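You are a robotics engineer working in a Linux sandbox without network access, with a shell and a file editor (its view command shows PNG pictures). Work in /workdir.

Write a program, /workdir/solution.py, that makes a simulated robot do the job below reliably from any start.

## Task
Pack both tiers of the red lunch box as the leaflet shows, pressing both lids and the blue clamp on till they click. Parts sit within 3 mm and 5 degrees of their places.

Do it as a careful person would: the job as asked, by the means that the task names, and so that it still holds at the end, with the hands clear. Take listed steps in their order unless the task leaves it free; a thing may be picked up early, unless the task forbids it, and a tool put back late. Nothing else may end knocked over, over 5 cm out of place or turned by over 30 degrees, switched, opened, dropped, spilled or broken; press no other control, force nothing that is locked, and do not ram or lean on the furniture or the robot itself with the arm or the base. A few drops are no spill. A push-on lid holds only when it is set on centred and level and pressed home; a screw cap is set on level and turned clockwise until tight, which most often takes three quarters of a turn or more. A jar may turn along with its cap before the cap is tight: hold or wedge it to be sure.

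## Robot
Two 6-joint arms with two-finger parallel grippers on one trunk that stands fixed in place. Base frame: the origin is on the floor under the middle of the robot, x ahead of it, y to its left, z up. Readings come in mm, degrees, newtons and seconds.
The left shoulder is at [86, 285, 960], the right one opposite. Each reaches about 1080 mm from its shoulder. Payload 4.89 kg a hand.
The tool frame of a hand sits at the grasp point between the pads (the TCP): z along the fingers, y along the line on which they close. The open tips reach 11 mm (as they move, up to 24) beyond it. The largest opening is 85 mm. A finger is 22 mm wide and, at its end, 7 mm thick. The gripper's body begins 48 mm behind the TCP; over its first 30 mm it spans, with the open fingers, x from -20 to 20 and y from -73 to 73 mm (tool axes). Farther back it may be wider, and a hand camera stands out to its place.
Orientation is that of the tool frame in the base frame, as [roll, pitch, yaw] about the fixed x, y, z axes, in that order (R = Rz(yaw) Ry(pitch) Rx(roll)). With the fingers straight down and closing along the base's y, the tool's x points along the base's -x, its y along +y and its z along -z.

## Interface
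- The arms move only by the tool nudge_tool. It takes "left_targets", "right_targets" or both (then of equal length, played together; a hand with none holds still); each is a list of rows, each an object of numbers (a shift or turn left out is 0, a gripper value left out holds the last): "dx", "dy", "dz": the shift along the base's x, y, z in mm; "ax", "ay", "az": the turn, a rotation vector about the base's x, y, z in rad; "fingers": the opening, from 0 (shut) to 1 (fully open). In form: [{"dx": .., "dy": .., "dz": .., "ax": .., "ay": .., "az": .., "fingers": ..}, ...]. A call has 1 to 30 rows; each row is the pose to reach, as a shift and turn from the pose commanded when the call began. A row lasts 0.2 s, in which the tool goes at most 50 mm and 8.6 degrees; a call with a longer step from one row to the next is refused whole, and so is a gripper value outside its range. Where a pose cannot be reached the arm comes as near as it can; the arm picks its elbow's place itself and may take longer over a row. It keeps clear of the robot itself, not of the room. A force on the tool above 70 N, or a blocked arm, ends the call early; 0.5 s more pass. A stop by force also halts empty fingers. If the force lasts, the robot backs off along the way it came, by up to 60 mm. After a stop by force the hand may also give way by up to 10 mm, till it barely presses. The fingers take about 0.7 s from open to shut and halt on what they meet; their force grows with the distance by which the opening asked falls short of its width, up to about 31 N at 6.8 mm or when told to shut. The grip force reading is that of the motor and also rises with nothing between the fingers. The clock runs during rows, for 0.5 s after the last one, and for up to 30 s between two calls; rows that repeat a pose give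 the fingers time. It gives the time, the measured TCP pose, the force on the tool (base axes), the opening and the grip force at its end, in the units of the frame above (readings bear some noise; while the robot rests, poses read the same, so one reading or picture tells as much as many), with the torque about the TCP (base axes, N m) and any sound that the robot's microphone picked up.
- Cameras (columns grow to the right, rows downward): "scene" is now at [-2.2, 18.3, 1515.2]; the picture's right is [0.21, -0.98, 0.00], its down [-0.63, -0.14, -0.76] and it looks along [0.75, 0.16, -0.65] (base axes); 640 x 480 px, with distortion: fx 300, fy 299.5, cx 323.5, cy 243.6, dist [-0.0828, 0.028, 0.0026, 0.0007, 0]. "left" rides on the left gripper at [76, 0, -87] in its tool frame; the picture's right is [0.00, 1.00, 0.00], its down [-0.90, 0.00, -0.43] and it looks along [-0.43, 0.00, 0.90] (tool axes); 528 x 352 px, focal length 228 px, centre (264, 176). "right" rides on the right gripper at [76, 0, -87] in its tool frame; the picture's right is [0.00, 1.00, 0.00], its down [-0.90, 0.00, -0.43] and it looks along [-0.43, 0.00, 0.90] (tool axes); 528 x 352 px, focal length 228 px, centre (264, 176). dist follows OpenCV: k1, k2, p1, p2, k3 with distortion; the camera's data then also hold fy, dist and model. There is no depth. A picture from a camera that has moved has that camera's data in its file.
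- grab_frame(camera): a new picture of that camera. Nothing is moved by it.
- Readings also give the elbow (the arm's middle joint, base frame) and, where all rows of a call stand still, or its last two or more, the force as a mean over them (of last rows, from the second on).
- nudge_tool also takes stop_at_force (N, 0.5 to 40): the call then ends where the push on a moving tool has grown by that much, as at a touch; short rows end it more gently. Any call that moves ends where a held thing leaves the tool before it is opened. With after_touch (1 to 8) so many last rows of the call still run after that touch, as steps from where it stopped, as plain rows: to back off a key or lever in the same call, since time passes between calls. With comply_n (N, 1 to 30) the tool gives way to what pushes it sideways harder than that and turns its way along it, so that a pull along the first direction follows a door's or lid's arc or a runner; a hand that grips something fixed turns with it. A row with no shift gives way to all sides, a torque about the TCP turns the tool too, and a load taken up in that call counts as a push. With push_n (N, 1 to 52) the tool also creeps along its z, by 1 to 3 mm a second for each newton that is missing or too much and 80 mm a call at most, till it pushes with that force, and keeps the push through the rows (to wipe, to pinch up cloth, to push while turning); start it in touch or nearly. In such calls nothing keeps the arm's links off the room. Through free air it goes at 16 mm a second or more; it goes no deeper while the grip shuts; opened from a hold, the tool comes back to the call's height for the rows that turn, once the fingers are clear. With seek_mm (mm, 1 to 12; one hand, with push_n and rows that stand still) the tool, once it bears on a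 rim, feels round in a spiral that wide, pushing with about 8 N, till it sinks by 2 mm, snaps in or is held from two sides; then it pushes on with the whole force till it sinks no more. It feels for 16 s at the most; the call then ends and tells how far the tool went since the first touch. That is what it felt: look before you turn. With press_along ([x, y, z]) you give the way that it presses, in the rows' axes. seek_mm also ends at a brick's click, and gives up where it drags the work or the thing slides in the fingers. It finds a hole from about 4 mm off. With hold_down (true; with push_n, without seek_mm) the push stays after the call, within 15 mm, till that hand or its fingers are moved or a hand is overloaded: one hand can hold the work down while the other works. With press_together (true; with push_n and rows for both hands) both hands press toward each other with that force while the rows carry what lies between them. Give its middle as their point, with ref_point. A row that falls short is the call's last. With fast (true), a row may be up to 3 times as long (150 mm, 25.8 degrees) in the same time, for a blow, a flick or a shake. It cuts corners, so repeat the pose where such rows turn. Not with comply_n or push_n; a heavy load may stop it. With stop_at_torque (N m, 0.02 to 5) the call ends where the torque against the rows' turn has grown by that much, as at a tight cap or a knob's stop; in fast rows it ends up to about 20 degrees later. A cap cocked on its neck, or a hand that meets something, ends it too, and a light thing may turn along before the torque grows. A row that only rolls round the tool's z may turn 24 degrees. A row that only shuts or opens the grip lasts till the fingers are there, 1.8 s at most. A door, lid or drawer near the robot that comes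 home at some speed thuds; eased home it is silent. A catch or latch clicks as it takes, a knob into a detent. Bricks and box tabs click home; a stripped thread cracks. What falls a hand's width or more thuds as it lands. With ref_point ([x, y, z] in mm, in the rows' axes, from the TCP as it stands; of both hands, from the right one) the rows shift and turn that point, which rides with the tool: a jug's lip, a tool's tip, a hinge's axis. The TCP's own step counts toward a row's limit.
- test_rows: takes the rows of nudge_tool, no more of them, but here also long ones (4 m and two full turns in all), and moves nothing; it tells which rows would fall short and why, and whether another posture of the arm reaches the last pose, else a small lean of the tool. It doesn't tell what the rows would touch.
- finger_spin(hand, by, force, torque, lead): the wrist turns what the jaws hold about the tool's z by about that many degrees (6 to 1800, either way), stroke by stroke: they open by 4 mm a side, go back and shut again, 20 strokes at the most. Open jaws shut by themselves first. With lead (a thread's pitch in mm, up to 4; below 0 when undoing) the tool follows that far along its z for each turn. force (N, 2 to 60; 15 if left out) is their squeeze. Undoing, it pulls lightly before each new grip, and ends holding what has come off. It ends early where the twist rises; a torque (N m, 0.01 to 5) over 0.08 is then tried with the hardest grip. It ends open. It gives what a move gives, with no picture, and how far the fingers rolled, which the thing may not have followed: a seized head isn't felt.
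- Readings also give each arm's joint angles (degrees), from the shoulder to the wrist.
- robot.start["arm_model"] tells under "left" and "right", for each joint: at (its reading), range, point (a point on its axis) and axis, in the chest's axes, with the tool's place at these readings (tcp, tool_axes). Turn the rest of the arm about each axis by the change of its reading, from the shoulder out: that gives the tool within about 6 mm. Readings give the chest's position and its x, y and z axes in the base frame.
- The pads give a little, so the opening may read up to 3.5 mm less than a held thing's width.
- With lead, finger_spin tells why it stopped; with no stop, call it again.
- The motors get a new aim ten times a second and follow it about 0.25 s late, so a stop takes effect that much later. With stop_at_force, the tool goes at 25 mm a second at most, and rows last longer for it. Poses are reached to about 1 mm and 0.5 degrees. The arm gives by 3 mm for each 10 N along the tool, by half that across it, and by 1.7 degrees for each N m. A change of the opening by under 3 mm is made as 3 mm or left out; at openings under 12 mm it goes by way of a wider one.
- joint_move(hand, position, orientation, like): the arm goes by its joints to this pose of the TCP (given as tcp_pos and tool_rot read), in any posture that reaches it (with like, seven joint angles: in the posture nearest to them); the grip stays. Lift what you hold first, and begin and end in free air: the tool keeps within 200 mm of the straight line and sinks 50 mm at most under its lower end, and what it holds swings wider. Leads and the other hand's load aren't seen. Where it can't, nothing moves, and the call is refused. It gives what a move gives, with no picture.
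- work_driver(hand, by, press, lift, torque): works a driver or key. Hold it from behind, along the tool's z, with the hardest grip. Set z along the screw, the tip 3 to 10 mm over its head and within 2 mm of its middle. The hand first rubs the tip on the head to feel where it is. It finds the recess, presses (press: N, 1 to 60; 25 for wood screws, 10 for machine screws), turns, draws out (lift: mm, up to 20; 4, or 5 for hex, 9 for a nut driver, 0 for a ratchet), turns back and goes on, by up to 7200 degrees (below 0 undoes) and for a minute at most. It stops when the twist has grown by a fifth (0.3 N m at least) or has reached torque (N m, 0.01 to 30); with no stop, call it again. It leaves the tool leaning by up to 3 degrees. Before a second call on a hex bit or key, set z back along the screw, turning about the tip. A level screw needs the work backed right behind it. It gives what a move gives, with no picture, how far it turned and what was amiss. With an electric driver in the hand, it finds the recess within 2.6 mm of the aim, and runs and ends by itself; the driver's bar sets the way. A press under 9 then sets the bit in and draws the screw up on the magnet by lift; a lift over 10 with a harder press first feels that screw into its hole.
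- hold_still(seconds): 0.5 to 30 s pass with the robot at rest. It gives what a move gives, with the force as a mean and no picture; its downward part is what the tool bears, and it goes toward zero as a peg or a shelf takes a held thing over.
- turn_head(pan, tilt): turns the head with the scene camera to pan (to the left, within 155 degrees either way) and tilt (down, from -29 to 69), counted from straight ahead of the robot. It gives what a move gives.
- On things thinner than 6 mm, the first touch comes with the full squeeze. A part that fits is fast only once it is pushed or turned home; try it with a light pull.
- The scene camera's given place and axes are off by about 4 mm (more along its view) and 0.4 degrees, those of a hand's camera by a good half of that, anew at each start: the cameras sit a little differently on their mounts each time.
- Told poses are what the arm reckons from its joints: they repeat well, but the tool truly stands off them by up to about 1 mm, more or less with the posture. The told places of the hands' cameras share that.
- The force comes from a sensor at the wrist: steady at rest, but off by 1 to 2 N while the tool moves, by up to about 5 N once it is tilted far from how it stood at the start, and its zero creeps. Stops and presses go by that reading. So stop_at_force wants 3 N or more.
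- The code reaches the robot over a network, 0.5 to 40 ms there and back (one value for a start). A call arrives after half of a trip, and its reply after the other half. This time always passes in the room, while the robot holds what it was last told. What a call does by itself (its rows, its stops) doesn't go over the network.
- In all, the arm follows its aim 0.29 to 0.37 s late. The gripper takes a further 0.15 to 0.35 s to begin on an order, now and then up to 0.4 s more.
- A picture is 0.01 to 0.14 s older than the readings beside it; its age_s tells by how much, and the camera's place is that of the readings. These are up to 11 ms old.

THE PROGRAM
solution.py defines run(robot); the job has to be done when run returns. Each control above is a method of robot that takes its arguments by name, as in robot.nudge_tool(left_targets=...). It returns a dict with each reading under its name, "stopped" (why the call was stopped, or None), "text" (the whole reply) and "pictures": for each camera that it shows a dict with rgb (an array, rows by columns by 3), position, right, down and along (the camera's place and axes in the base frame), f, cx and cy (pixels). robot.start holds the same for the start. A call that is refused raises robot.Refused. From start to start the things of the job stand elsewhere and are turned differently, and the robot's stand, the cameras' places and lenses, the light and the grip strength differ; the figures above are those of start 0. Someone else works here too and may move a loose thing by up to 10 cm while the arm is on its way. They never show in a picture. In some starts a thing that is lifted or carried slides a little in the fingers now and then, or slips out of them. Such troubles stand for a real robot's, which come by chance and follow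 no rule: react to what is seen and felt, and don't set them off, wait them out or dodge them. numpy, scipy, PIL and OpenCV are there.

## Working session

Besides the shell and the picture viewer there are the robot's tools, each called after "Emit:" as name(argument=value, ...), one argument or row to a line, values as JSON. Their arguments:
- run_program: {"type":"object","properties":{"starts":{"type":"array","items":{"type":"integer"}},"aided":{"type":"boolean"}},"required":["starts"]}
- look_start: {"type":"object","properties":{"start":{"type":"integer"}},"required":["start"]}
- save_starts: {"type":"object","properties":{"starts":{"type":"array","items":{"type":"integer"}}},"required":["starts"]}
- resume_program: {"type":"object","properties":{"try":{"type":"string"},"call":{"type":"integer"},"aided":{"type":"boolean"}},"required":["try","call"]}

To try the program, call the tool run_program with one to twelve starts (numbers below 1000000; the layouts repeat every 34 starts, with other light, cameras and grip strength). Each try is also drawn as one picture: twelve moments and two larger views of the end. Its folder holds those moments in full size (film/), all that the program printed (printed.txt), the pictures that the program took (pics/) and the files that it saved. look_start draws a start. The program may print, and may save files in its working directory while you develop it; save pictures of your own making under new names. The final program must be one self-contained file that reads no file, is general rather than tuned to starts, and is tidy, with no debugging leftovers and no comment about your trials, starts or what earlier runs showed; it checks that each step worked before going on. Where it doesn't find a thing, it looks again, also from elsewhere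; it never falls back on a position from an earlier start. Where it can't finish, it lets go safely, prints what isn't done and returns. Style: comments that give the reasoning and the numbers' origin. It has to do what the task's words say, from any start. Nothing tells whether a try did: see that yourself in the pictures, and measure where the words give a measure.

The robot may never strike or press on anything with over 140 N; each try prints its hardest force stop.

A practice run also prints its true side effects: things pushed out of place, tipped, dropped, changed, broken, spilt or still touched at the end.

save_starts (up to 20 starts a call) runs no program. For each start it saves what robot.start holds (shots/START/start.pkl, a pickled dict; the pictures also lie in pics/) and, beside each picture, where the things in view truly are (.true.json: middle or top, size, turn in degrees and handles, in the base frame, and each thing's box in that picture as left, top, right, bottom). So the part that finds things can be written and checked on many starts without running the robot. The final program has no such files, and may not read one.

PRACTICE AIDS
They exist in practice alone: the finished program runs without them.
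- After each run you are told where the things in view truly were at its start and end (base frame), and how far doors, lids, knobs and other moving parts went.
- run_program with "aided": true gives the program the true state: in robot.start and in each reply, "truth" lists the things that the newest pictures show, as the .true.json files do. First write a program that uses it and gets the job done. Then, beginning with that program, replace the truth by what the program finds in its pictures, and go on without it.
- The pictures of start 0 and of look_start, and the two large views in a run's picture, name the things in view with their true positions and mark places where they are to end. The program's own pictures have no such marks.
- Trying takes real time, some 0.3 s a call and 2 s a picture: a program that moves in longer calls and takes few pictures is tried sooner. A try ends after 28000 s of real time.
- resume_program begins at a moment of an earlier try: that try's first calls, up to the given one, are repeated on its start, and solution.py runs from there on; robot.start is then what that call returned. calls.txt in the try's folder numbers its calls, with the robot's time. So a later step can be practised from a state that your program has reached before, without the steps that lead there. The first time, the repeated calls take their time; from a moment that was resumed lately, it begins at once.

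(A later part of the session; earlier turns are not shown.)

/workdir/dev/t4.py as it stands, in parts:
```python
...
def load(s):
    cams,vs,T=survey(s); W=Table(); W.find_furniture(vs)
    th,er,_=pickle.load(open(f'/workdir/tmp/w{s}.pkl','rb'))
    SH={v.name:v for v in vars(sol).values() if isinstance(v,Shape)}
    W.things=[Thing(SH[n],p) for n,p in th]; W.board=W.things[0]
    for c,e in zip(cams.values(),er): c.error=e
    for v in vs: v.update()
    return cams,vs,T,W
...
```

View /workdir/tmp/a.png

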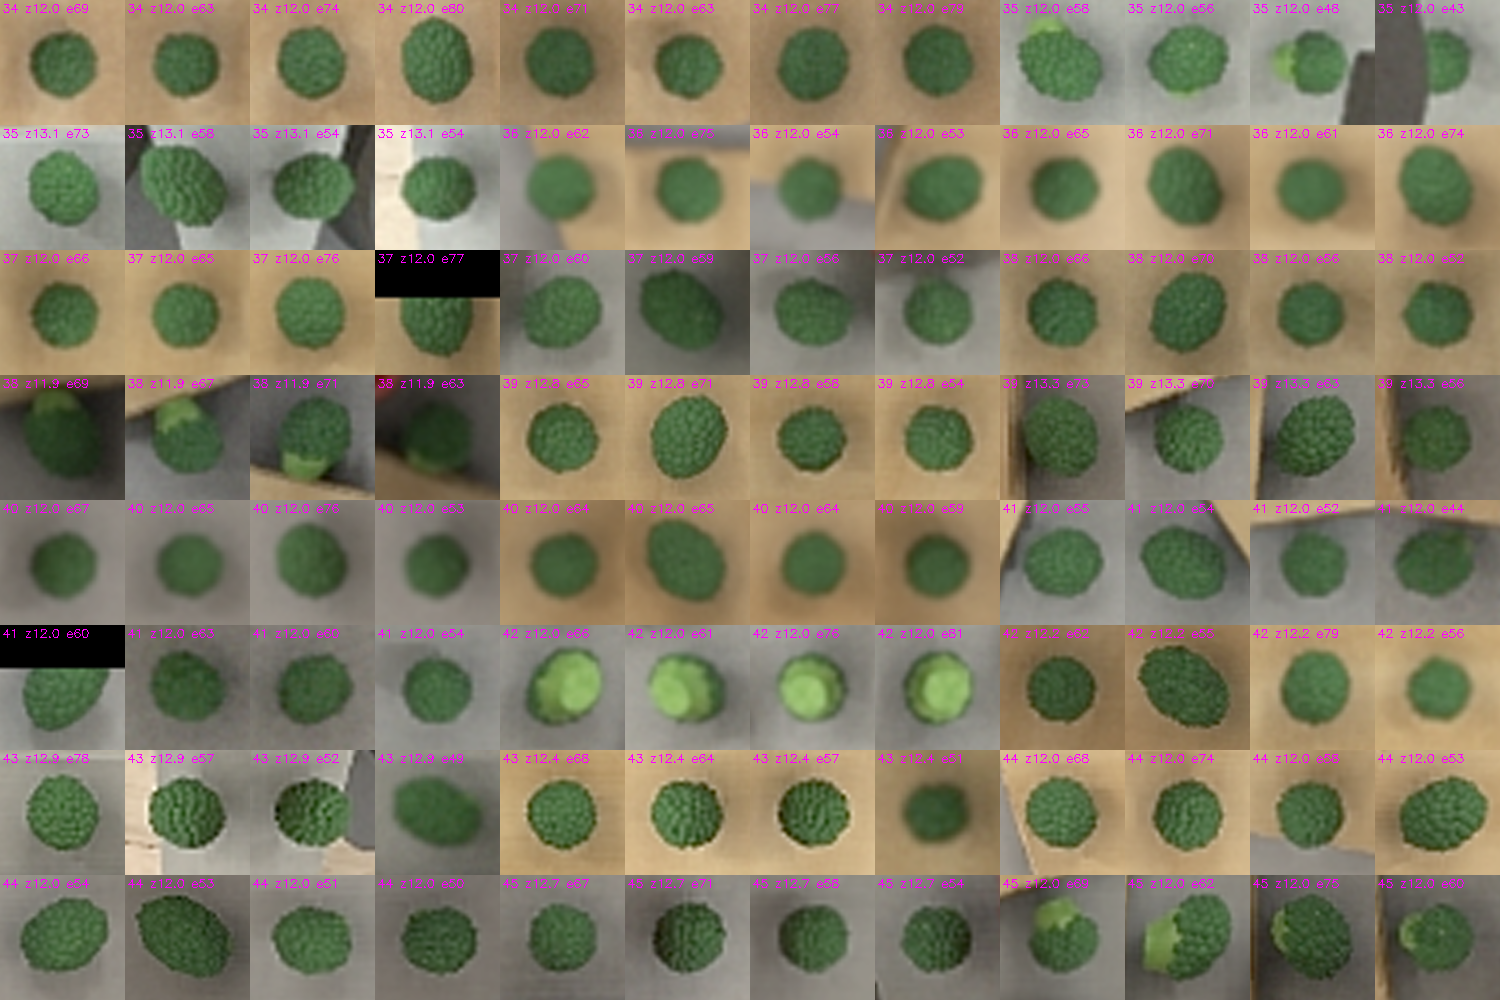

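```bash
cd /workdir && ls runs/011_start28/pics | wc -l; wc -l runs/011_start28/calls.txt; head -12 runs/011_start28/calls.txt | cut -c1-260; cat runs/011_start28/printed.txt | cut -c1-330 | head -70; sed -n 82,160p runs/011_start28/solution.py
```

```text
66
156 runs/011_start28/calls.txt
1 1.6 s nudge_tool
2 3.9 s nudge_tool
3 5.0 s nudge_tool
4 5.8 s nudge_tool
5 7.7 s nudge_tool
6 8.6 s nudge_tool
7 10.9 s nudge_tool
8 12.4 s nudge_tool
9 14.1 s nudge_tool
10 16.4 s nudge_tool
11 16.4 s grab_frame
12 18.1 s nudge_tool
lift div p [709.  102.1  90.5] F [ 0.4  0.1 -0.5] T [0.0, 0.05, 0.0] w 2.9 stop  {"left joints allow a turn about the tool's z of": [220.0, -130.0]} [([877.0, 95.0, 753.0], 52.0, 0), ([708.0, 102.0, 797.0], 119.0, 0), ([815.0, 330.0, 753.0], 172.0, 0)]
  go err [0.2 0.  4. ]
div touch (want [894.44693128 114.97267603  43.34640355]) p [894.6 115.   44.3] F [ 0.4 -0.2  1. ] T [0.03, 0.06, 0.01] w 2.9 stop stopped in row 18 (left hand): the force on the tool changed by as much as was asked; the commanded pose now lies on the row's line, as far along as t {"left joints allow a turn about the tool's z of
 seek p [894.  117.7  44.2] F [-1.5 -1.3  6.7] T [0.11, 0.05, -0.07] w 2.9 stop  {"left joints allow a turn about the tool's z of": [140.0, -200.0], 'the left tool went since the first touch': [-0.7, 2.8, 0.0]} [([877.0, 97.0, 753.0], 52.0, 0), ([893.0, 119.0, 751.0], 52.0, 0), ([815.0, 330.0, 753.0], 172.0, 0)]
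  go err [ 0.7  0.9 -3.7]
lift white p [640.  382.7  79.4] F [ 0.4 -0.1 -1.1] T [0.03, 0.06, -0.01] w 6.0 stop  {"left joints allow a turn about the tool's z of": [240.0, -100.0]} [([877.0, 97.0, 753.0], 52.0, 0), ([893.0, 119.0, 751.0], 52.0, 0), ([815.0, 330.0, 753.0], 172.0, 0)]
  go err [ 0.2 -0.6  9.6]
white touch (want [878.18        94.69        68.34640355]) p [878.4  94.1  74.9] F [ 0.5  0.1 -0.2] T [-0.01, 0.08, 0.01] w 6.0 stop stopped in row 9 (left hand): the force on the tool changed by as much as was asked; the commanded pose now lies on the row's line, as far along as th {"left joints allow a turn about the tool's z
 seek p [877.   93.8  69.4] F [0.6 0.4 2. ] T [-0.03, 0.04, 0.01] w 6.0 stop stopped in row 5 (left hand): it sank and bears again, or is held from two sides; the commanded pose is now the measured one {"left joints allow a turn about the tool's z of": [240.0, -110.0], 'the left tool went since the first touch': [-1.7, -0.1, -4.
lift tier p [823.7 379.8  99.7] F [ 0.1 -0.3 -1.2] T [0.08, 0.01, 0.0] w 2.9 stop  {"left joints allow a turn about the tool's z of": [160.0, -190.0]} [([877.0, 94.0, 753.0], 51.0, 0), ([893.0, 113.0, 751.0], 51.0, 0), ([815.0, 330.0, 802.0], 172.0, 0)]
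  go err [0.5 0.2 4.3]
tier touch (want [838.78480233 126.28538575 103.84640355]) p [839.3 126.5 105.1] F [ 0.2 -0.2  0.9] T [-0.05, 0.06, 0.0] w 2.9 stop stopped in row 10 (left hand): the force on the tool changed by as much as was asked; the commanded pose now lies on the row's line, as far along as t {"left joints allow a turn about the tool's z o
 seek p [839.1 129.6 105.3] F [-1.9 -1.1  6.5] T [0.06, 0.07, 0.12] w 3.1 stop  {"left joints allow a turn about the tool's z of": [230.0, -110.0], 'the left tool went since the first touch': [0.0, 3.3, -0.1]} [([877.0, 97.0, 753.0], 51.0, 0), ([893.0, 117.0, 751.0], 51.0, 0), ([877.0, 97.0, 808.0], -129.0, 0)]
  go err [-0.1  0.1 -3.7]
  go err [0.1 0.1 6.4]
tier floor 63.36100803118357
lift red p [858.6 594.7  85.9] F [ 0.3 -0.2 -1.3] T [0.05, 0.02, -0.01] w 26.0 stop  {"left joints allow a turn about the tool's z of": [190.0, -150.0]} [([877.0, 97.0, 753.0], 51.0, 0), ([893.0, 117.0, 751.0], 51.0, 0), ([877.0, 97.0, 808.0], -129.0, 0)]
  go err [0.3 0.6 7.3]
red touch (want [851.58982387  61.53562573 128.34640355]) p [851.9  62.1 132.6] F [0.1 0.2 0.5] T [-0.05, 0.05, 0.02] w 26.0 stop stopped in row 10 (left hand): the force on the tool changed by as much as was asked; the commanded pose now lies on the row's line, as far along as t {"left joints allow a turn about the tool's z of"
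 seek p [854.5  62.7 132.3] F [-1.2  2.2  7.7] T [0.05, 0.07, -0.06] w 26.0 stop  {"left joints allow a turn about the tool's z of": [60.0, -280.0], 'the left tool went since the first touch': [2.8, 0.9, -0.1]} [([881.0, 97.0, 753.0], 51.0, 0), ([898.0, 117.0, 751.0], 51.0, 0), ([881.0, 97.0, 808.0], -129.0, 0)]
  go err [ 0.  -0.9 -4.4]
  go err [-0.1 -0.2 15.7]
redtop p [878.1  94.5 137.2] F [0.7 0.  1.1] T [0.01, 0.07, 0.01] w 9.9 stop stopped in row 3 (left hand): the force on the tool changed by as much as was asked; the commanded pose now lies on the row's line, as far along as th {"left joints allow a turn about the tool's z of": [150.0, -200.0], 'stopped in row 3 (left hand)': "t
tips 112.70489151240781
push p [878.7  94.4 136.6] F [-4.3  2.3 40.7] T [-0.41, 0.54, -0.08] w 9.9 stop  {"left joints allow a turn about the tool's z of": [150.0, -200.0]} [([882.0, 97.0, 753.0], 51.0, 0), ([898.0, 117.0, 751.0], 51.0, 0), ([882.0, 97.0, 808.0], -129.0, 0)]
  go err [ -0.5  -0.4 -23.6]
lift clamp p [952.4 321.7 171.2] F [ 0.1  0.1 -0.9] T [0.0, 0.02, -0.01] w 8.1 stop  {"left joints allow a turn about the tool's z of": [260.0, -80.0]} [([882.0, 97.0, 753.0], 51.0, 0), ([898.0, 117.0, 751.0], 51.0, 0), ([882.0, 97.0, 808.0], -129.0, 0)]
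  go err [ -1.6   0.8 -24. ]
  go err [-0.1  0.5  9.5]
clamp touch (want [878.18        94.69       131.84640355]) p [878.1  95.2 138.3] F [ 0.4 -0.1  0.3] T [0.03, 0.06, 0.0] w 8.1 stop stopped in row 25 (left hand): the force on the tool changed by as much as was asked; the commanded pose now lies on the row's line, as far along as t {"left joints allow a turn about the tool's z o
 seek p [881.1  96.2 137.6] F [-1.4  1.6  7.6] T [0.05, 0.12, 0.14] w 8.1 stop  {"left joints allow a turn about the tool's z of": [150.0, -200.0], 'the left tool went since the first touch': [2.9, 1.1, -0.3]} [([879.0, 97.0, 753.0], 51.0, 0), ([896.0, 117.0, 751.0], 51.0, 0), ([879.0, 97.0, 808.0], -129.0, 0)]
 seek p [883.8  96.5 137.5] F [-1.6  2.1  6.4] T [0.14, 0.11, 0.04] w 8.1 stop  {"left joints allow a turn about the tool's z of": [150.0, -200.0], 'the left tool went since the first touch': [2.7, 0.5, -0.2]} [([881.0, 98.0, 753.0], 51.0, 0), ([898.0, 118.0, 751.0], 52.0, 0), ([882.0, 98.0, 808.0], -129.0, 0)]
  go err [-0.2 -1.1 -4.7]
X={'e0': 0.26, 'e1': 0.55, 'e2': -0.2, 'e3': -0.52, 'e4': -1.43, 'e5': -3.57, 'e6': -0.0, 'bx': 878.18, 'by': 94.69, 'ba': 51.27, 'br': 11.79, 'bz0': 1.67, 'dx': 709.13, 'dy': 101.89, 'da': 118.61, 'dt': 2.0, 'dh': 35.42, 'de': 2.21, 'tx': 815.97, 'ty': 329.58, 'ta': 171.75, 'tr': 12.1, 'tz0': 7.49, 'tz1': 46.04, 'tL': 171.76, 'tW': 103.74, 'wx': 640.26, 'wy': 382.76, 'wa': 79.84, 'wr': 11.51, 'wz0': 6.81, 'wz1': 21.17, 'wL': 171.86, 'wW': 103.88, 'rx': 826.89, 'ry': 565.49, 'ra': 42.54, 'rr': 11.63, 'rz0': 7.13, 'rz1': 9.61, 'rL': 171.76, 'rW': 103.73, 'cx': 952.21, 'cy': 321.15, 'ca': -0.83, 'cw': 27.72, 'cL': 110.92, 'cH': 95.16, 'ct': 2.35, 'ct2': 2.06, 'chw': 10.3, 'chl': 50.0, 'cH2': 106.12}
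def loc(n,a,b,z):
    t=np.radians(X[n+'a']); return np.array([X[n+'x']+a*np.cos(t)-b*np.sin(t),X[n+'y']+a*np.sin(t)+b*np.cos(t),730+z])

def run(robot):
    L=Arm(robot,'left'); Rr=Arm(robot,'right')
    safe_go(Rr,np.array([450,-560,1050.]),down(180))
    base=set(robot.start)
    def say(s,r): print(s,'p',(L.p-[0,0,730]).round(1),'F',L.F,'T',r['left_ft_torque'],'w',L.w,'stop',(r['stopped'] or '')[:150],{k:v for k,v in r.items() if k not in base and k not in('truth','left_mean force','right_mean force')},[(t['centre'],t['yaw'],t['tilt']) for t in r['truth'] if t['name'] in('lunch box','box divider','side dish tier')])
    def touch(dz,f=4,**k): return L.go(L.P+[0,0,-dz],step=max(3,dz/25),stop_at_force=f,**k)
    ba=X['ba']
    def pick(n,a,b,ztip,yaw,w,name):
        P=loc(n,a,b,ztip+tip(3)); R=best_down('left',P,X[n+'a']+yaw)
        L.go(L.P+[0,0,30]); fing(L,w,2); safe_go(L,P+[0,0,40],R,900); L.go(P,step=10,hold=1); r=fing(L,0,4); L.pic(name+'_grip'); r=L.go(P+[0,0,50],step=20,hold=2); say('lift '+name,r)
        return np.degrees(np.arctan2(R[1,0],R[0,0]))-X[n+'a']
    def seek(f):
        r=robot.nudge_tool(left_targets=[{}]*5,push_n=f,seek_mm=3); L.take(r); L.P=L.p.copy(); L.R=L.Rm.copy(); say(' seek',r); return r
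    def place(a,b,ztip,yaw,name,above,f,n=1):
        P=loc('b',a,b,ztip+tip(3)); R=down(ba+yaw)
        safe_go(L,P+[0,0,above],R,max(900,P[2]+above)); L.pic(name+'_over')
        r=touch(above+3,4); say(name+f' touch (want {P-[0,0,730]})',r); L.pic(name+'_touch')
        for k in range(n):
            if L.p[2]>P[2]+1.5 or k==0: seek(f)
        r=fing(L,16 if name!='red' else 40,3); L.go(L.P+[0,0,50],step=15,hold=1); L.pic(name+'_after')
        for h in (-50,30):
            P,R=look_pose('left',loc('b',0,0,60),230,h-20,35); safe_go(L,P,R,900); L.pic(f'{name}_look{h}')
    def near(yaw): return min((yaw,yaw+180),key=lambda y:abs(ik('left',loc('b',0,0,100),down(ba+y))['q7']))
    pick('d',0,0,16,90,25,'div'); place(26,0,19,near(90),'div',50,10,3)
    pick('w',0,0,5,0,25,'white'); place(0,0,44,near(0),'white',25,35,2)
    y=pick('t',0,-50.5,26,0,25,'tier'); 
    s=-1 if np.linalg.norm(loc('b',0,-50,0)[:2]-[60,420])<np.linalg.norm(loc('b',0,50,0)[:2]-[60,420]) else 1
    place(0,s*50.5,26+53.5,y+(0 if s<0 else 180),'tier',25,8)
    fing(L,20,3); safe_go(L,loc('b',0,0,72+tip(20)),down(ba+near(0)),880); r=touch(15); print('tier floor',L.p[2]-730-tip(L.w)); L.go(L.P+[0,0,50])
    y=pick('r',42.5,0,11.5,0,45,'red'); place(-42.5,0,11.5+92.5,y+180,'red',25,10)
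    fing(L,10,3); safe_go(L,loc('b',0,0,112+tip(10)),down(ba+near(90)),880); r=touch(15); say('redtop',r); print('tips',L.p[2]-730-tip(L.w))
    r=robot.nudge_tool(left_targets=[{}]*12,push_n=40); L.take(r); L.P=L.p.copy(); say('push',r)
    L.go(L.P+[0,0,50])
    pick('c',0,0,97,90,25,'clamp'); L.go(L.P+[0,0,70]); place(0,0,107.5,near(90),'clamp',100,35,2)
```

```bash
cd /workdir && grep -h -o "stopped in row [0-9]* ([a-z ]*): .*" -r runs/*/printed.txt | sed 's/row [0-9]*/row N/' | cut -c1-230 | sort | uniq -c | sort -rn | head -20; python - <<'E'
import pickle
s=pickle.load(open('/workdir/shots/0/start.pkl','rb'))
print({k:(v if k not in('pictures','arm_model','text','truth') else '..') for k,v in s.items()})
print(s['arm_model']['left'])
E
cat runs/010_start28/printed.txt 2>/dev/null | cut -c1-200 | head -60; ls runs
```

```text
     61 stopped in row N (left hand): the force on the tool changed by as much as was asked; the commanded pose now lies on the row's line, as far along as the tool got err [ 0.1 -1.2 49.6]
     60 stopped in row N (left hand): the force on the tool changed by as much as was asked; the commanded pose now lies on the row's line, as far along as the tool got err [ 0.1 -1.3 49.6]
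     48 stopped in row N (left hand): the force on the tool changed by as much as was asked; the commanded pose now lies on the row's line, as far along as the tool got err [ 0.2 -1.3 49.6]
     44 stopped in row N (left hand): the force on the tool changed by as much as was asked; the commanded pose now lies on the row's line, as far along as the tool got err [ 0.1 -0.4 49.7]
     42 stopped in row N (left hand): the force on the tool changed by as much as was asked; the commanded pose now lies on the row's line, as far along as the tool got err [ 0.2 -1.2 49.6]
     33 stopped in row N (left hand): the force on the tool changed by as much as was asked; the commanded pose now lies on the row's line, as far along as the tool got err [ 0.1 -0.5 49.7]
     31 stopped in row N (left hand): the force on the tool changed by as much as was asked; the commanded pose now lies on the row's line, as far along as the tool got err [ 0.1 -1.1 49.6]
     17 stopped in row N (left hand): the force on the tool changed by as much as was asked; the commanded pose now lies on the row's line, as far along as the tool got err [ 0.3 -1.2 49.6]
     17 stopped in row N (left hand): the force on the tool changed by as much as was asked; the commanded pose now lies on the row's line, as far along as the tool got err [ 0.2 -1.1 49.6]
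     16 stopped in row N (left hand): the force on the tool changed by as much as was asked; the commanded pose now lies on the row's line, as far along as the tool got err [ 0.  -0.4 49.7]
     15 stopped in row N (left hand): the force on the tool changed by as much as was asked; the commanded pose now lies on the row's line, as far along as the tool got err [ 0.2 -0.4 49.7]
     15 stopped in row N (left hand): the force on the tool changed by as much as was asked; the commanded pose now lies on the row's line, as far along as the tool got err [ 0.1 -1.4 49.6]
     15 stopped in row N (left hand): the force on the tool changed by as much as was asked; the commanded pose now lies on the row's line, as far along as the tool got err [ 0.1 -0.9 49.6]
     14 stopped in row N (left hand): the force on the tool changed by as much as was asked; the commanded pose now lies on the row's line, as far along as the tool got err [ 0.2 -1.4 49.6]
     13 stopped in row N (left hand): the force on the tool changed by as much as was asked; the commanded pose now lies on the row's line, as far along as the tool got err [ 0.1 -0.3 49.7]
     13 stopped in row N (left hand): the force on the tool changed by as much as was asked; the commanded pose now lies on the row's line, as far along as the tool got err [ 0.1 -0.2 49.7]
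     12 stopped in row N (left hand): the force on the tool changed by as much as was asked; the commanded pose now lies on the row's line, as far along as the tool got err [ 0.  -0.5 49.7]
     11 stopped in row N (left hand): the force on the tool changed by as much as was asked; the commanded pose now lies on the row's line, as far along as the tool got err [ 0.2 -0.5 49.7]
     11 stopped in row N (left hand): the force on the tool changed by as much as was asked; the commanded pose now lies on the row's line, as far along as the tool got err [ 0.1 -0.5 49.6]
     11 stopped in row N (left hand): the force on the tool changed by as much as was asked; the commanded pose now lies on the row's line, as far along as the tool got err [ 0.1 -0.4 49.6]
{'stopped': None, 'text': '..', 'time_s': 0.0, 'left_tcp_pos': [582.8, 384.9, 1040.9], 'left_tool_rot': [180.0, 0.0, -180.0], 'left_contact_force': [0.0, 0.0, 0.0], 'left_ft_torque': [0.0, 0.0, 0.0], 'left_width': 85.3, 'left_grasp_force': 0.0, 'left_joint angles': [-11.0, 3.7, 0.0, 101.2, 104.9, 90.0, -11.0], 'left_elbow': [89.1, 418.0, 1384.1], 'right_tcp_pos': [549.1, -113.1, 1059.2], 'right_tool_rot': [179.9, 0.0, 179.9], 'right_contact_force': [0.0, 0.0, 0.0], 'right_ft_torque': [0.0, 0.0, 0.0], 'right_width': 85.3, 'right_grasp_force': 0.0, 'right_joint angles': [18.7, 10.5, 0.0, 90.8, 101.3, 90.0, 18.8], 'right_elbow': [131.1, -388.9, 1377.9], 'chest position': [-0.0, -0.0, 960.1], 'chest axes': [[1.0, -0.0004, 0.0], [0.0004, 1.0, 0.0], [0.0, 0.0, 1.0]], 'head pan, tilt': [12.3, 40.2], 'pictures': '..', 'arm_model': '..'}
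{'at': [-11.01, 3.74, 0.0, 101.21, 104.94, 89.99, -11.03], 'range': [[-170.0, 170.0], [-95.0, 112.0], [0.0, 0.0], [2.0, 164.0], [-66.0, 273.0], [-170.0, 170.0], [-175.0, 175.0]], 'point': [[60.0, 420.0, 0.0], [86.4, 284.5, 0.0], [86.4, 284.5, 0.0], [88.5, 418.4, 424.1], [460.3, 490.8, 323.0], [484.6, 366.1, 323.0], [582.7, 385.2, 223.0]], 'axis': [[0.0, 0.0, -1.0], [-0.191, 0.9816, 0.0], [0.0, 0.0, 0.0], [-0.191, 0.9816, 0.0], [0.191, -0.9816, 0.0], [0.9816, 0.191, -0.0002], [0.0001, 0.0002, 1.0]], 'slides': [False, False, False, False, False, False, False], 'tcp': [582.7, 385.2, 80.9], 'tool_axes': [[-1.0, 0.0003, 0.0001], [0.0003, 1.0, -0.0002], [-0.0001, -0.0002, -1.0]]}
  go left stopped stopped in row 18 (left hand): the force on the tool changed by as much as was asked; the commanded pose now lies on the row's line, as far along as the tool got err [0.2 0.2 6.2]
w 50 tips at 4.307486654805892
wedge z 25.4 F [-0.7  0.3  2. ] w 50.4 g 0.0 stop stopped in row 18 (left hand): the force on the tool changed by as much as was asked; the commanded pose now lies on the row's line, as far along as t
  go left stopped stopped in row 18 (left hand): the force on the tool changed by as much as was asked; the commanded pose now lies on the row's line, as far along as the tool got err [0.  0.  6.8]
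w 56 tips at 4.884973778708144
wedge z 24.8 F [0.1 0.6 0.9] w 56.4 g 0.1 stop stopped in row 18 (left hand): the force on the tool changed by as much as was asked; the commanded pose now lies on the row's line, as far along as the 
  go left stopped stopped in row 18 (left hand): the force on the tool changed by as much as was asked; the commanded pose now lies on the row's line, as far along as the tool got err [-0.2  0.   8.5]
w 62 tips at 6.563605093099518
wedge z 25.1 F [ 0.5 -0.2  1.1] w 62.4 g 0.2 stop stopped in row 18 (left hand): the force on the tool changed by as much as was asked; the commanded pose now lies on the row's line, as far along as t
  go left stopped stopped in row 17 (left hand): the force on the tool changed by as much as was asked; the commanded pose now lies on the row's line, as far along as the tool got err [ 0.5 -0.1  9.9]
w 68 tips at 8.060036043264908
wedge z 25.0 F [-0.1 -0.2  1.2] w 68.4 g 0.1 stop stopped in row 17 (left hand): the force on the tool changed by as much as was asked; the commanded pose now lies on the row's line, as far along as t
  go left stopped stopped in row 6 (left hand): the force on the tool changed by as much as was asked; the commanded pose now lies on the row's line, as far along as the tool got err [-0.3 -0.1 41.6]
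w 74 tips at 39.69594611677718
wedge z 54.8 F [0.  0.  0.5] w 74.4 g 0.4 stop stopped in row 6 (left hand): the force on the tool changed by as much as was asked; the commanded pose now lies on the row's line, as far along as the t
  go left stopped None err [-58.9   1.1  73.5]
table tips 63.86100803118357
table z 88.2 F [-0.1  0.1  0.4] w 20.0 g 0.1 stop None {} [('lunch box', [877.0, 95.0, 753.0], 52.0, 0), ('box divider', [708.0, 102.0, 747.0], 119.0, 0), ('side dish tier', [815.0, 330.0, 753.0], 172
grip div z 40.5 F [ 0.3  0.2 -0.2] w 2.9 g 34.8 stop None {} [('lunch box', [877.0, 95.0, 753.0], 52.0, 0), ('box divider', [708.0, 102.0, 747.0], 119.0, 0), ('side dish tier', [815.0, 330.0, 753.0], 
lift z 90.2 F [ 0.9  0.1 -0.6] w 2.9 g 34.4 stop None {} [('lunch box', [877.0, 95.0, 753.0], 52.0, 0), ('box divider', [708.0, 102.0, 797.0], 119.0, 0), ('side dish tier', [815.0, 330.0, 753.0], 172.
{'D': np.float64(785.3839153479947), 'psi': np.float64(-11.404888287682331), 'q7': np.float64(-27.325111712317657), 'J4': array([ 796.42150052,  134.74677334, 1065.34640355]), 'W': array([ 894.4469312
  go left stopped stopped in row 5 (left hand): the force on the tool changed by as much as was asked; the commanded pose now lies on the row's line, as far along as the tool got err [-0.   0.3 45.9]
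div touch (want 43.3) z 86.2 F [0.6 0.  0.8] w 2.9 g 34.4 stop stopped in row 5 (left hand): the force on the tool changed by as much as was asked; the commanded pose now lies on the row's line, as fa
 press z 86.1 F [ 1.1 -0.3  2.5] w 2.9 g 34.3 stop None {} [('lunch box', [877.0, 95.0, 753.0], 52.0, 0), ('box divider', [893.0, 116.0, 793.0], 51.0, 0), ('side dish tier', [815.0, 330.0, 753.0], 172
 press z 85.9 F [ 1.4 -0.3  5.7] w 2.9 g 34.5 stop None {} [('lunch box', [877.0, 95.0, 753.0], 52.0, 0), ('box divider', [893.0, 117.0, 792.0], 51.0, 1), ('side dish tier', [815.0, 330.0, 753.0], 172
  go left stopped None err [-0.5  0.2  4. ]
 press z 85.7 F [ 1.2 -0.3  7.4] w 2.9 g 34.7 stop None {} [('lunch box', [877.0, 95.0, 753.0], 52.0, 0), ('box divider', [893.0, 117.0, 792.0], 51.0, 1), ('side dish tier', [815.0, 330.0, 753.0], 172

  go left stopped None err [ 0.6 -0.3 -3.6]
grip white z 29.3 F [ 0.5  0.1 -0.2] w 6.0 g 38.4 stop None {} [('lunch box', [877.0, 95.0, 753.0], 52.0, 0), ('box divider', [889.0, 124.0, 773.0], 60.0, 31), ('side dish tier', [815.0, 330.0, 753.0]
lift z 78.9 F [ 0.3  0.3 -1. ] w 6.0 g 38.5 stop None {} [('lunch box', [877.0, 95.0, 753.0], 52.0, 0), ('box divider', [889.0, 124.0, 773.0], 60.0, 31), ('side dish tier', [815.0, 330.0, 753.0], 172.
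{'D': np.float64(777.39452909856), 'psi': np.float64(-12.929022493116607), 'q7': np.float64(64.19902249311662), 'J4': array([ 780.71520155,  117.0643841 , 1065.34640355]), 'W': array([ 878.18      ,  
  go left stopped None err [ 0.7 -1.   5. ]
  go left stopped stopped in row 5 (left hand): the force on the tool changed by as much as was asked; the commanded pose now lies on the row's line, as far along as the tool got err [-0.3  0.6 23.2]
white touch (want 68.3) z 93.5 F [ 0.6 -1.7  5.4] w 8.3 g 40.0 stop stopped in row 5 (left hand): the force on the tool changed by as much as was asked; the commanded pose now lies on the row's line, 
 press z 93.3 F [ 1.1 -1.4  6.6] w 8.3 g 40.2 stop None {} [('lunch box', [877.0, 96.0, 753.0], 52.0, 0), ('box divider', [894.0, 121.0, 774.0], 56.0, 23), ('side dish tier', [815.0, 330.0, 753.0], 17
 press z 93.3 F [ 1.4 -1.5  9.1] w 8.3 g 39.9 stop None {} [('lunch box', [877.0, 96.0, 753.0], 52.0, 0), ('box divider', [894.0, 121.0, 774.0], 56.0, 23), ('side dish tier', [815.0, 330.0, 753.0], 17
 press z 91.8 F [ 1.8 -1.2  9.6] w 8.3 g 39.7 stop None {} [('lunch box', [877.0, 96.0, 753.0], 52.0, 0), ('box divider', [894.0, 121.0, 774.0], 56.0, 23), ('side dish tier', [815.0, 330.0, 753.0], 17
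  go left stopped None err [ 0.3 -0.2  3.9]
 press z 91.4 F [ 2.8 -1.5 12. ] w 8.3 g 39.3 stop None {} [('lunch box', [877.0, 96.0, 753.0], 52.0, 0), ('box divider', [894.0, 121.0, 774.0], 56.0, 24), ('side dish tier', [815.0, 330.0, 753.0], 17
 press z 91.3 F [ 2.6 -2.3 14.4] w 8.3 g 39.7 stop None {} [('lunch box', [877.0, 96.0, 753.0], 52.0, 0), ('box divider', [893.0, 121.0, 774.0], 56.0, 24), ('side dish tier', [815.0, 330.0, 753.0], 17
 press z 91.2 F [ 2.1 -1.  15.8] w 8.3 g 40.3 stop None {} [('lunch box', [877.0, 96.0, 753.0], 52.0, 0), ('box divider', [893.0, 121.0, 774.0], 56.0, 24), ('side dish tier', [815.0, 330.0, 753.0], 17
  go left stopped None err [0.  0.  4.1]
 press z 91.0 F [ 2.2 -2.2 18.9] w 8.3 g 39.7 stop None {} [('lunch box', [876.0, 96.0, 753.0], 52.0, 0), ('box divider', [893.0, 122.0, 774.0], 56.0, 24), ('side dish tier', [815.0, 330.0, 753.0], 17
 press z 90.9 F [ 1.8 -0.1 20.5] w 8.3 g 39.8 stop None {} [('lunch box', [876.0, 96.0, 753.0], 52.0, 0), ('box divider', [893.0, 122.0, 774.0], 56.0, 24), ('side dish tier', [815.0, 330.0, 753.0], 17
 press z 90.8 F [ 1.1  0.2 22.2] w 8.3 g 40.0 stop None {} [('lunch box', [876.0, 96.0, 753.0], 52.0, 0), ('box divider', [893.0, 122.0, 774.0], 56.0, 24), ('side dish tier', [815.0, 330.0, 753.0], 17
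  go left stopped None err [0.8 0.2 4.2]
 press z 90.7 F [ 0.4  0.9 25.1] w 8.8 g 39.9 stop None {} [('lunch box', [876.0, 96.0, 753.0], 52.0, 0), ('box divider', [893.0, 122.0, 774.0], 56.0, 24), ('side dish tier', [815.0, 330.0, 753.0], 17
 press z 90.5 F [ 0.4 -0.9 27. ] w 8.8 g 40.1 stop None {} [('lunch box', [876.0, 96.0, 753.0], 52.0, 0), ('box divider', [893.0, 122.0, 774.0], 56.0, 24), ('side dish tier', [815.0, 330.0, 753.0], 17
 press z 90.4 F [ 2.3  0.5 28.6] w 8.8 g 40.0 stop None {} [('lunch box', [876.0, 96.0, 753.0], 52.0, 0), ('box divider', [893.0, 122.0, 774.0], 56.0, 24), ('side dish tier', [815.0, 330.0, 753.0], 17
  go left stopped None err [0.3 0.1 4. ]
 press z 90.2 F [-1.1  1.6 31.8] w 8.8 g 39.5 stop None {} [('lunch box', [876.0, 96.0, 753.0], 52.0, 0), ('box divider', [893.0, 122.0, 774.0], 56.0, 23), ('side dish tier', [815.0, 330.0, 753.0], 17
 press z 90.0 F [ 1.2  1.2 34. ] w 8.8 g 39.2 stop None {} [('lunch box', [876.0, 96.0, 753.0], 52.0, 0), ('box divider', [893.0, 122.0, 774.0], 56.0, 23), ('side dish tier', [815.0, 330.0, 753.0], 17
time_s: 127.0
left_tcp_pos: [879.7, 94.4, 820.0]
left_tool_rot: [-179.9, -0.1, -128.9]
left_contact_force: [1.2, 1.2, 34.0]
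left_ft_torque: [0.06, 0.68, -0.21]
left_width: 8.8
left_grasp_force: 39.2
002_start1
004_start28
005_start28
006_start28
007_start28
008_start34
008_start35
008_start36
008_start37
008_start38
008_start39
008_start40
008_start41
008_start42
008_start43
008_start44
008_start45
009_start28
010_start28
011_start28
```

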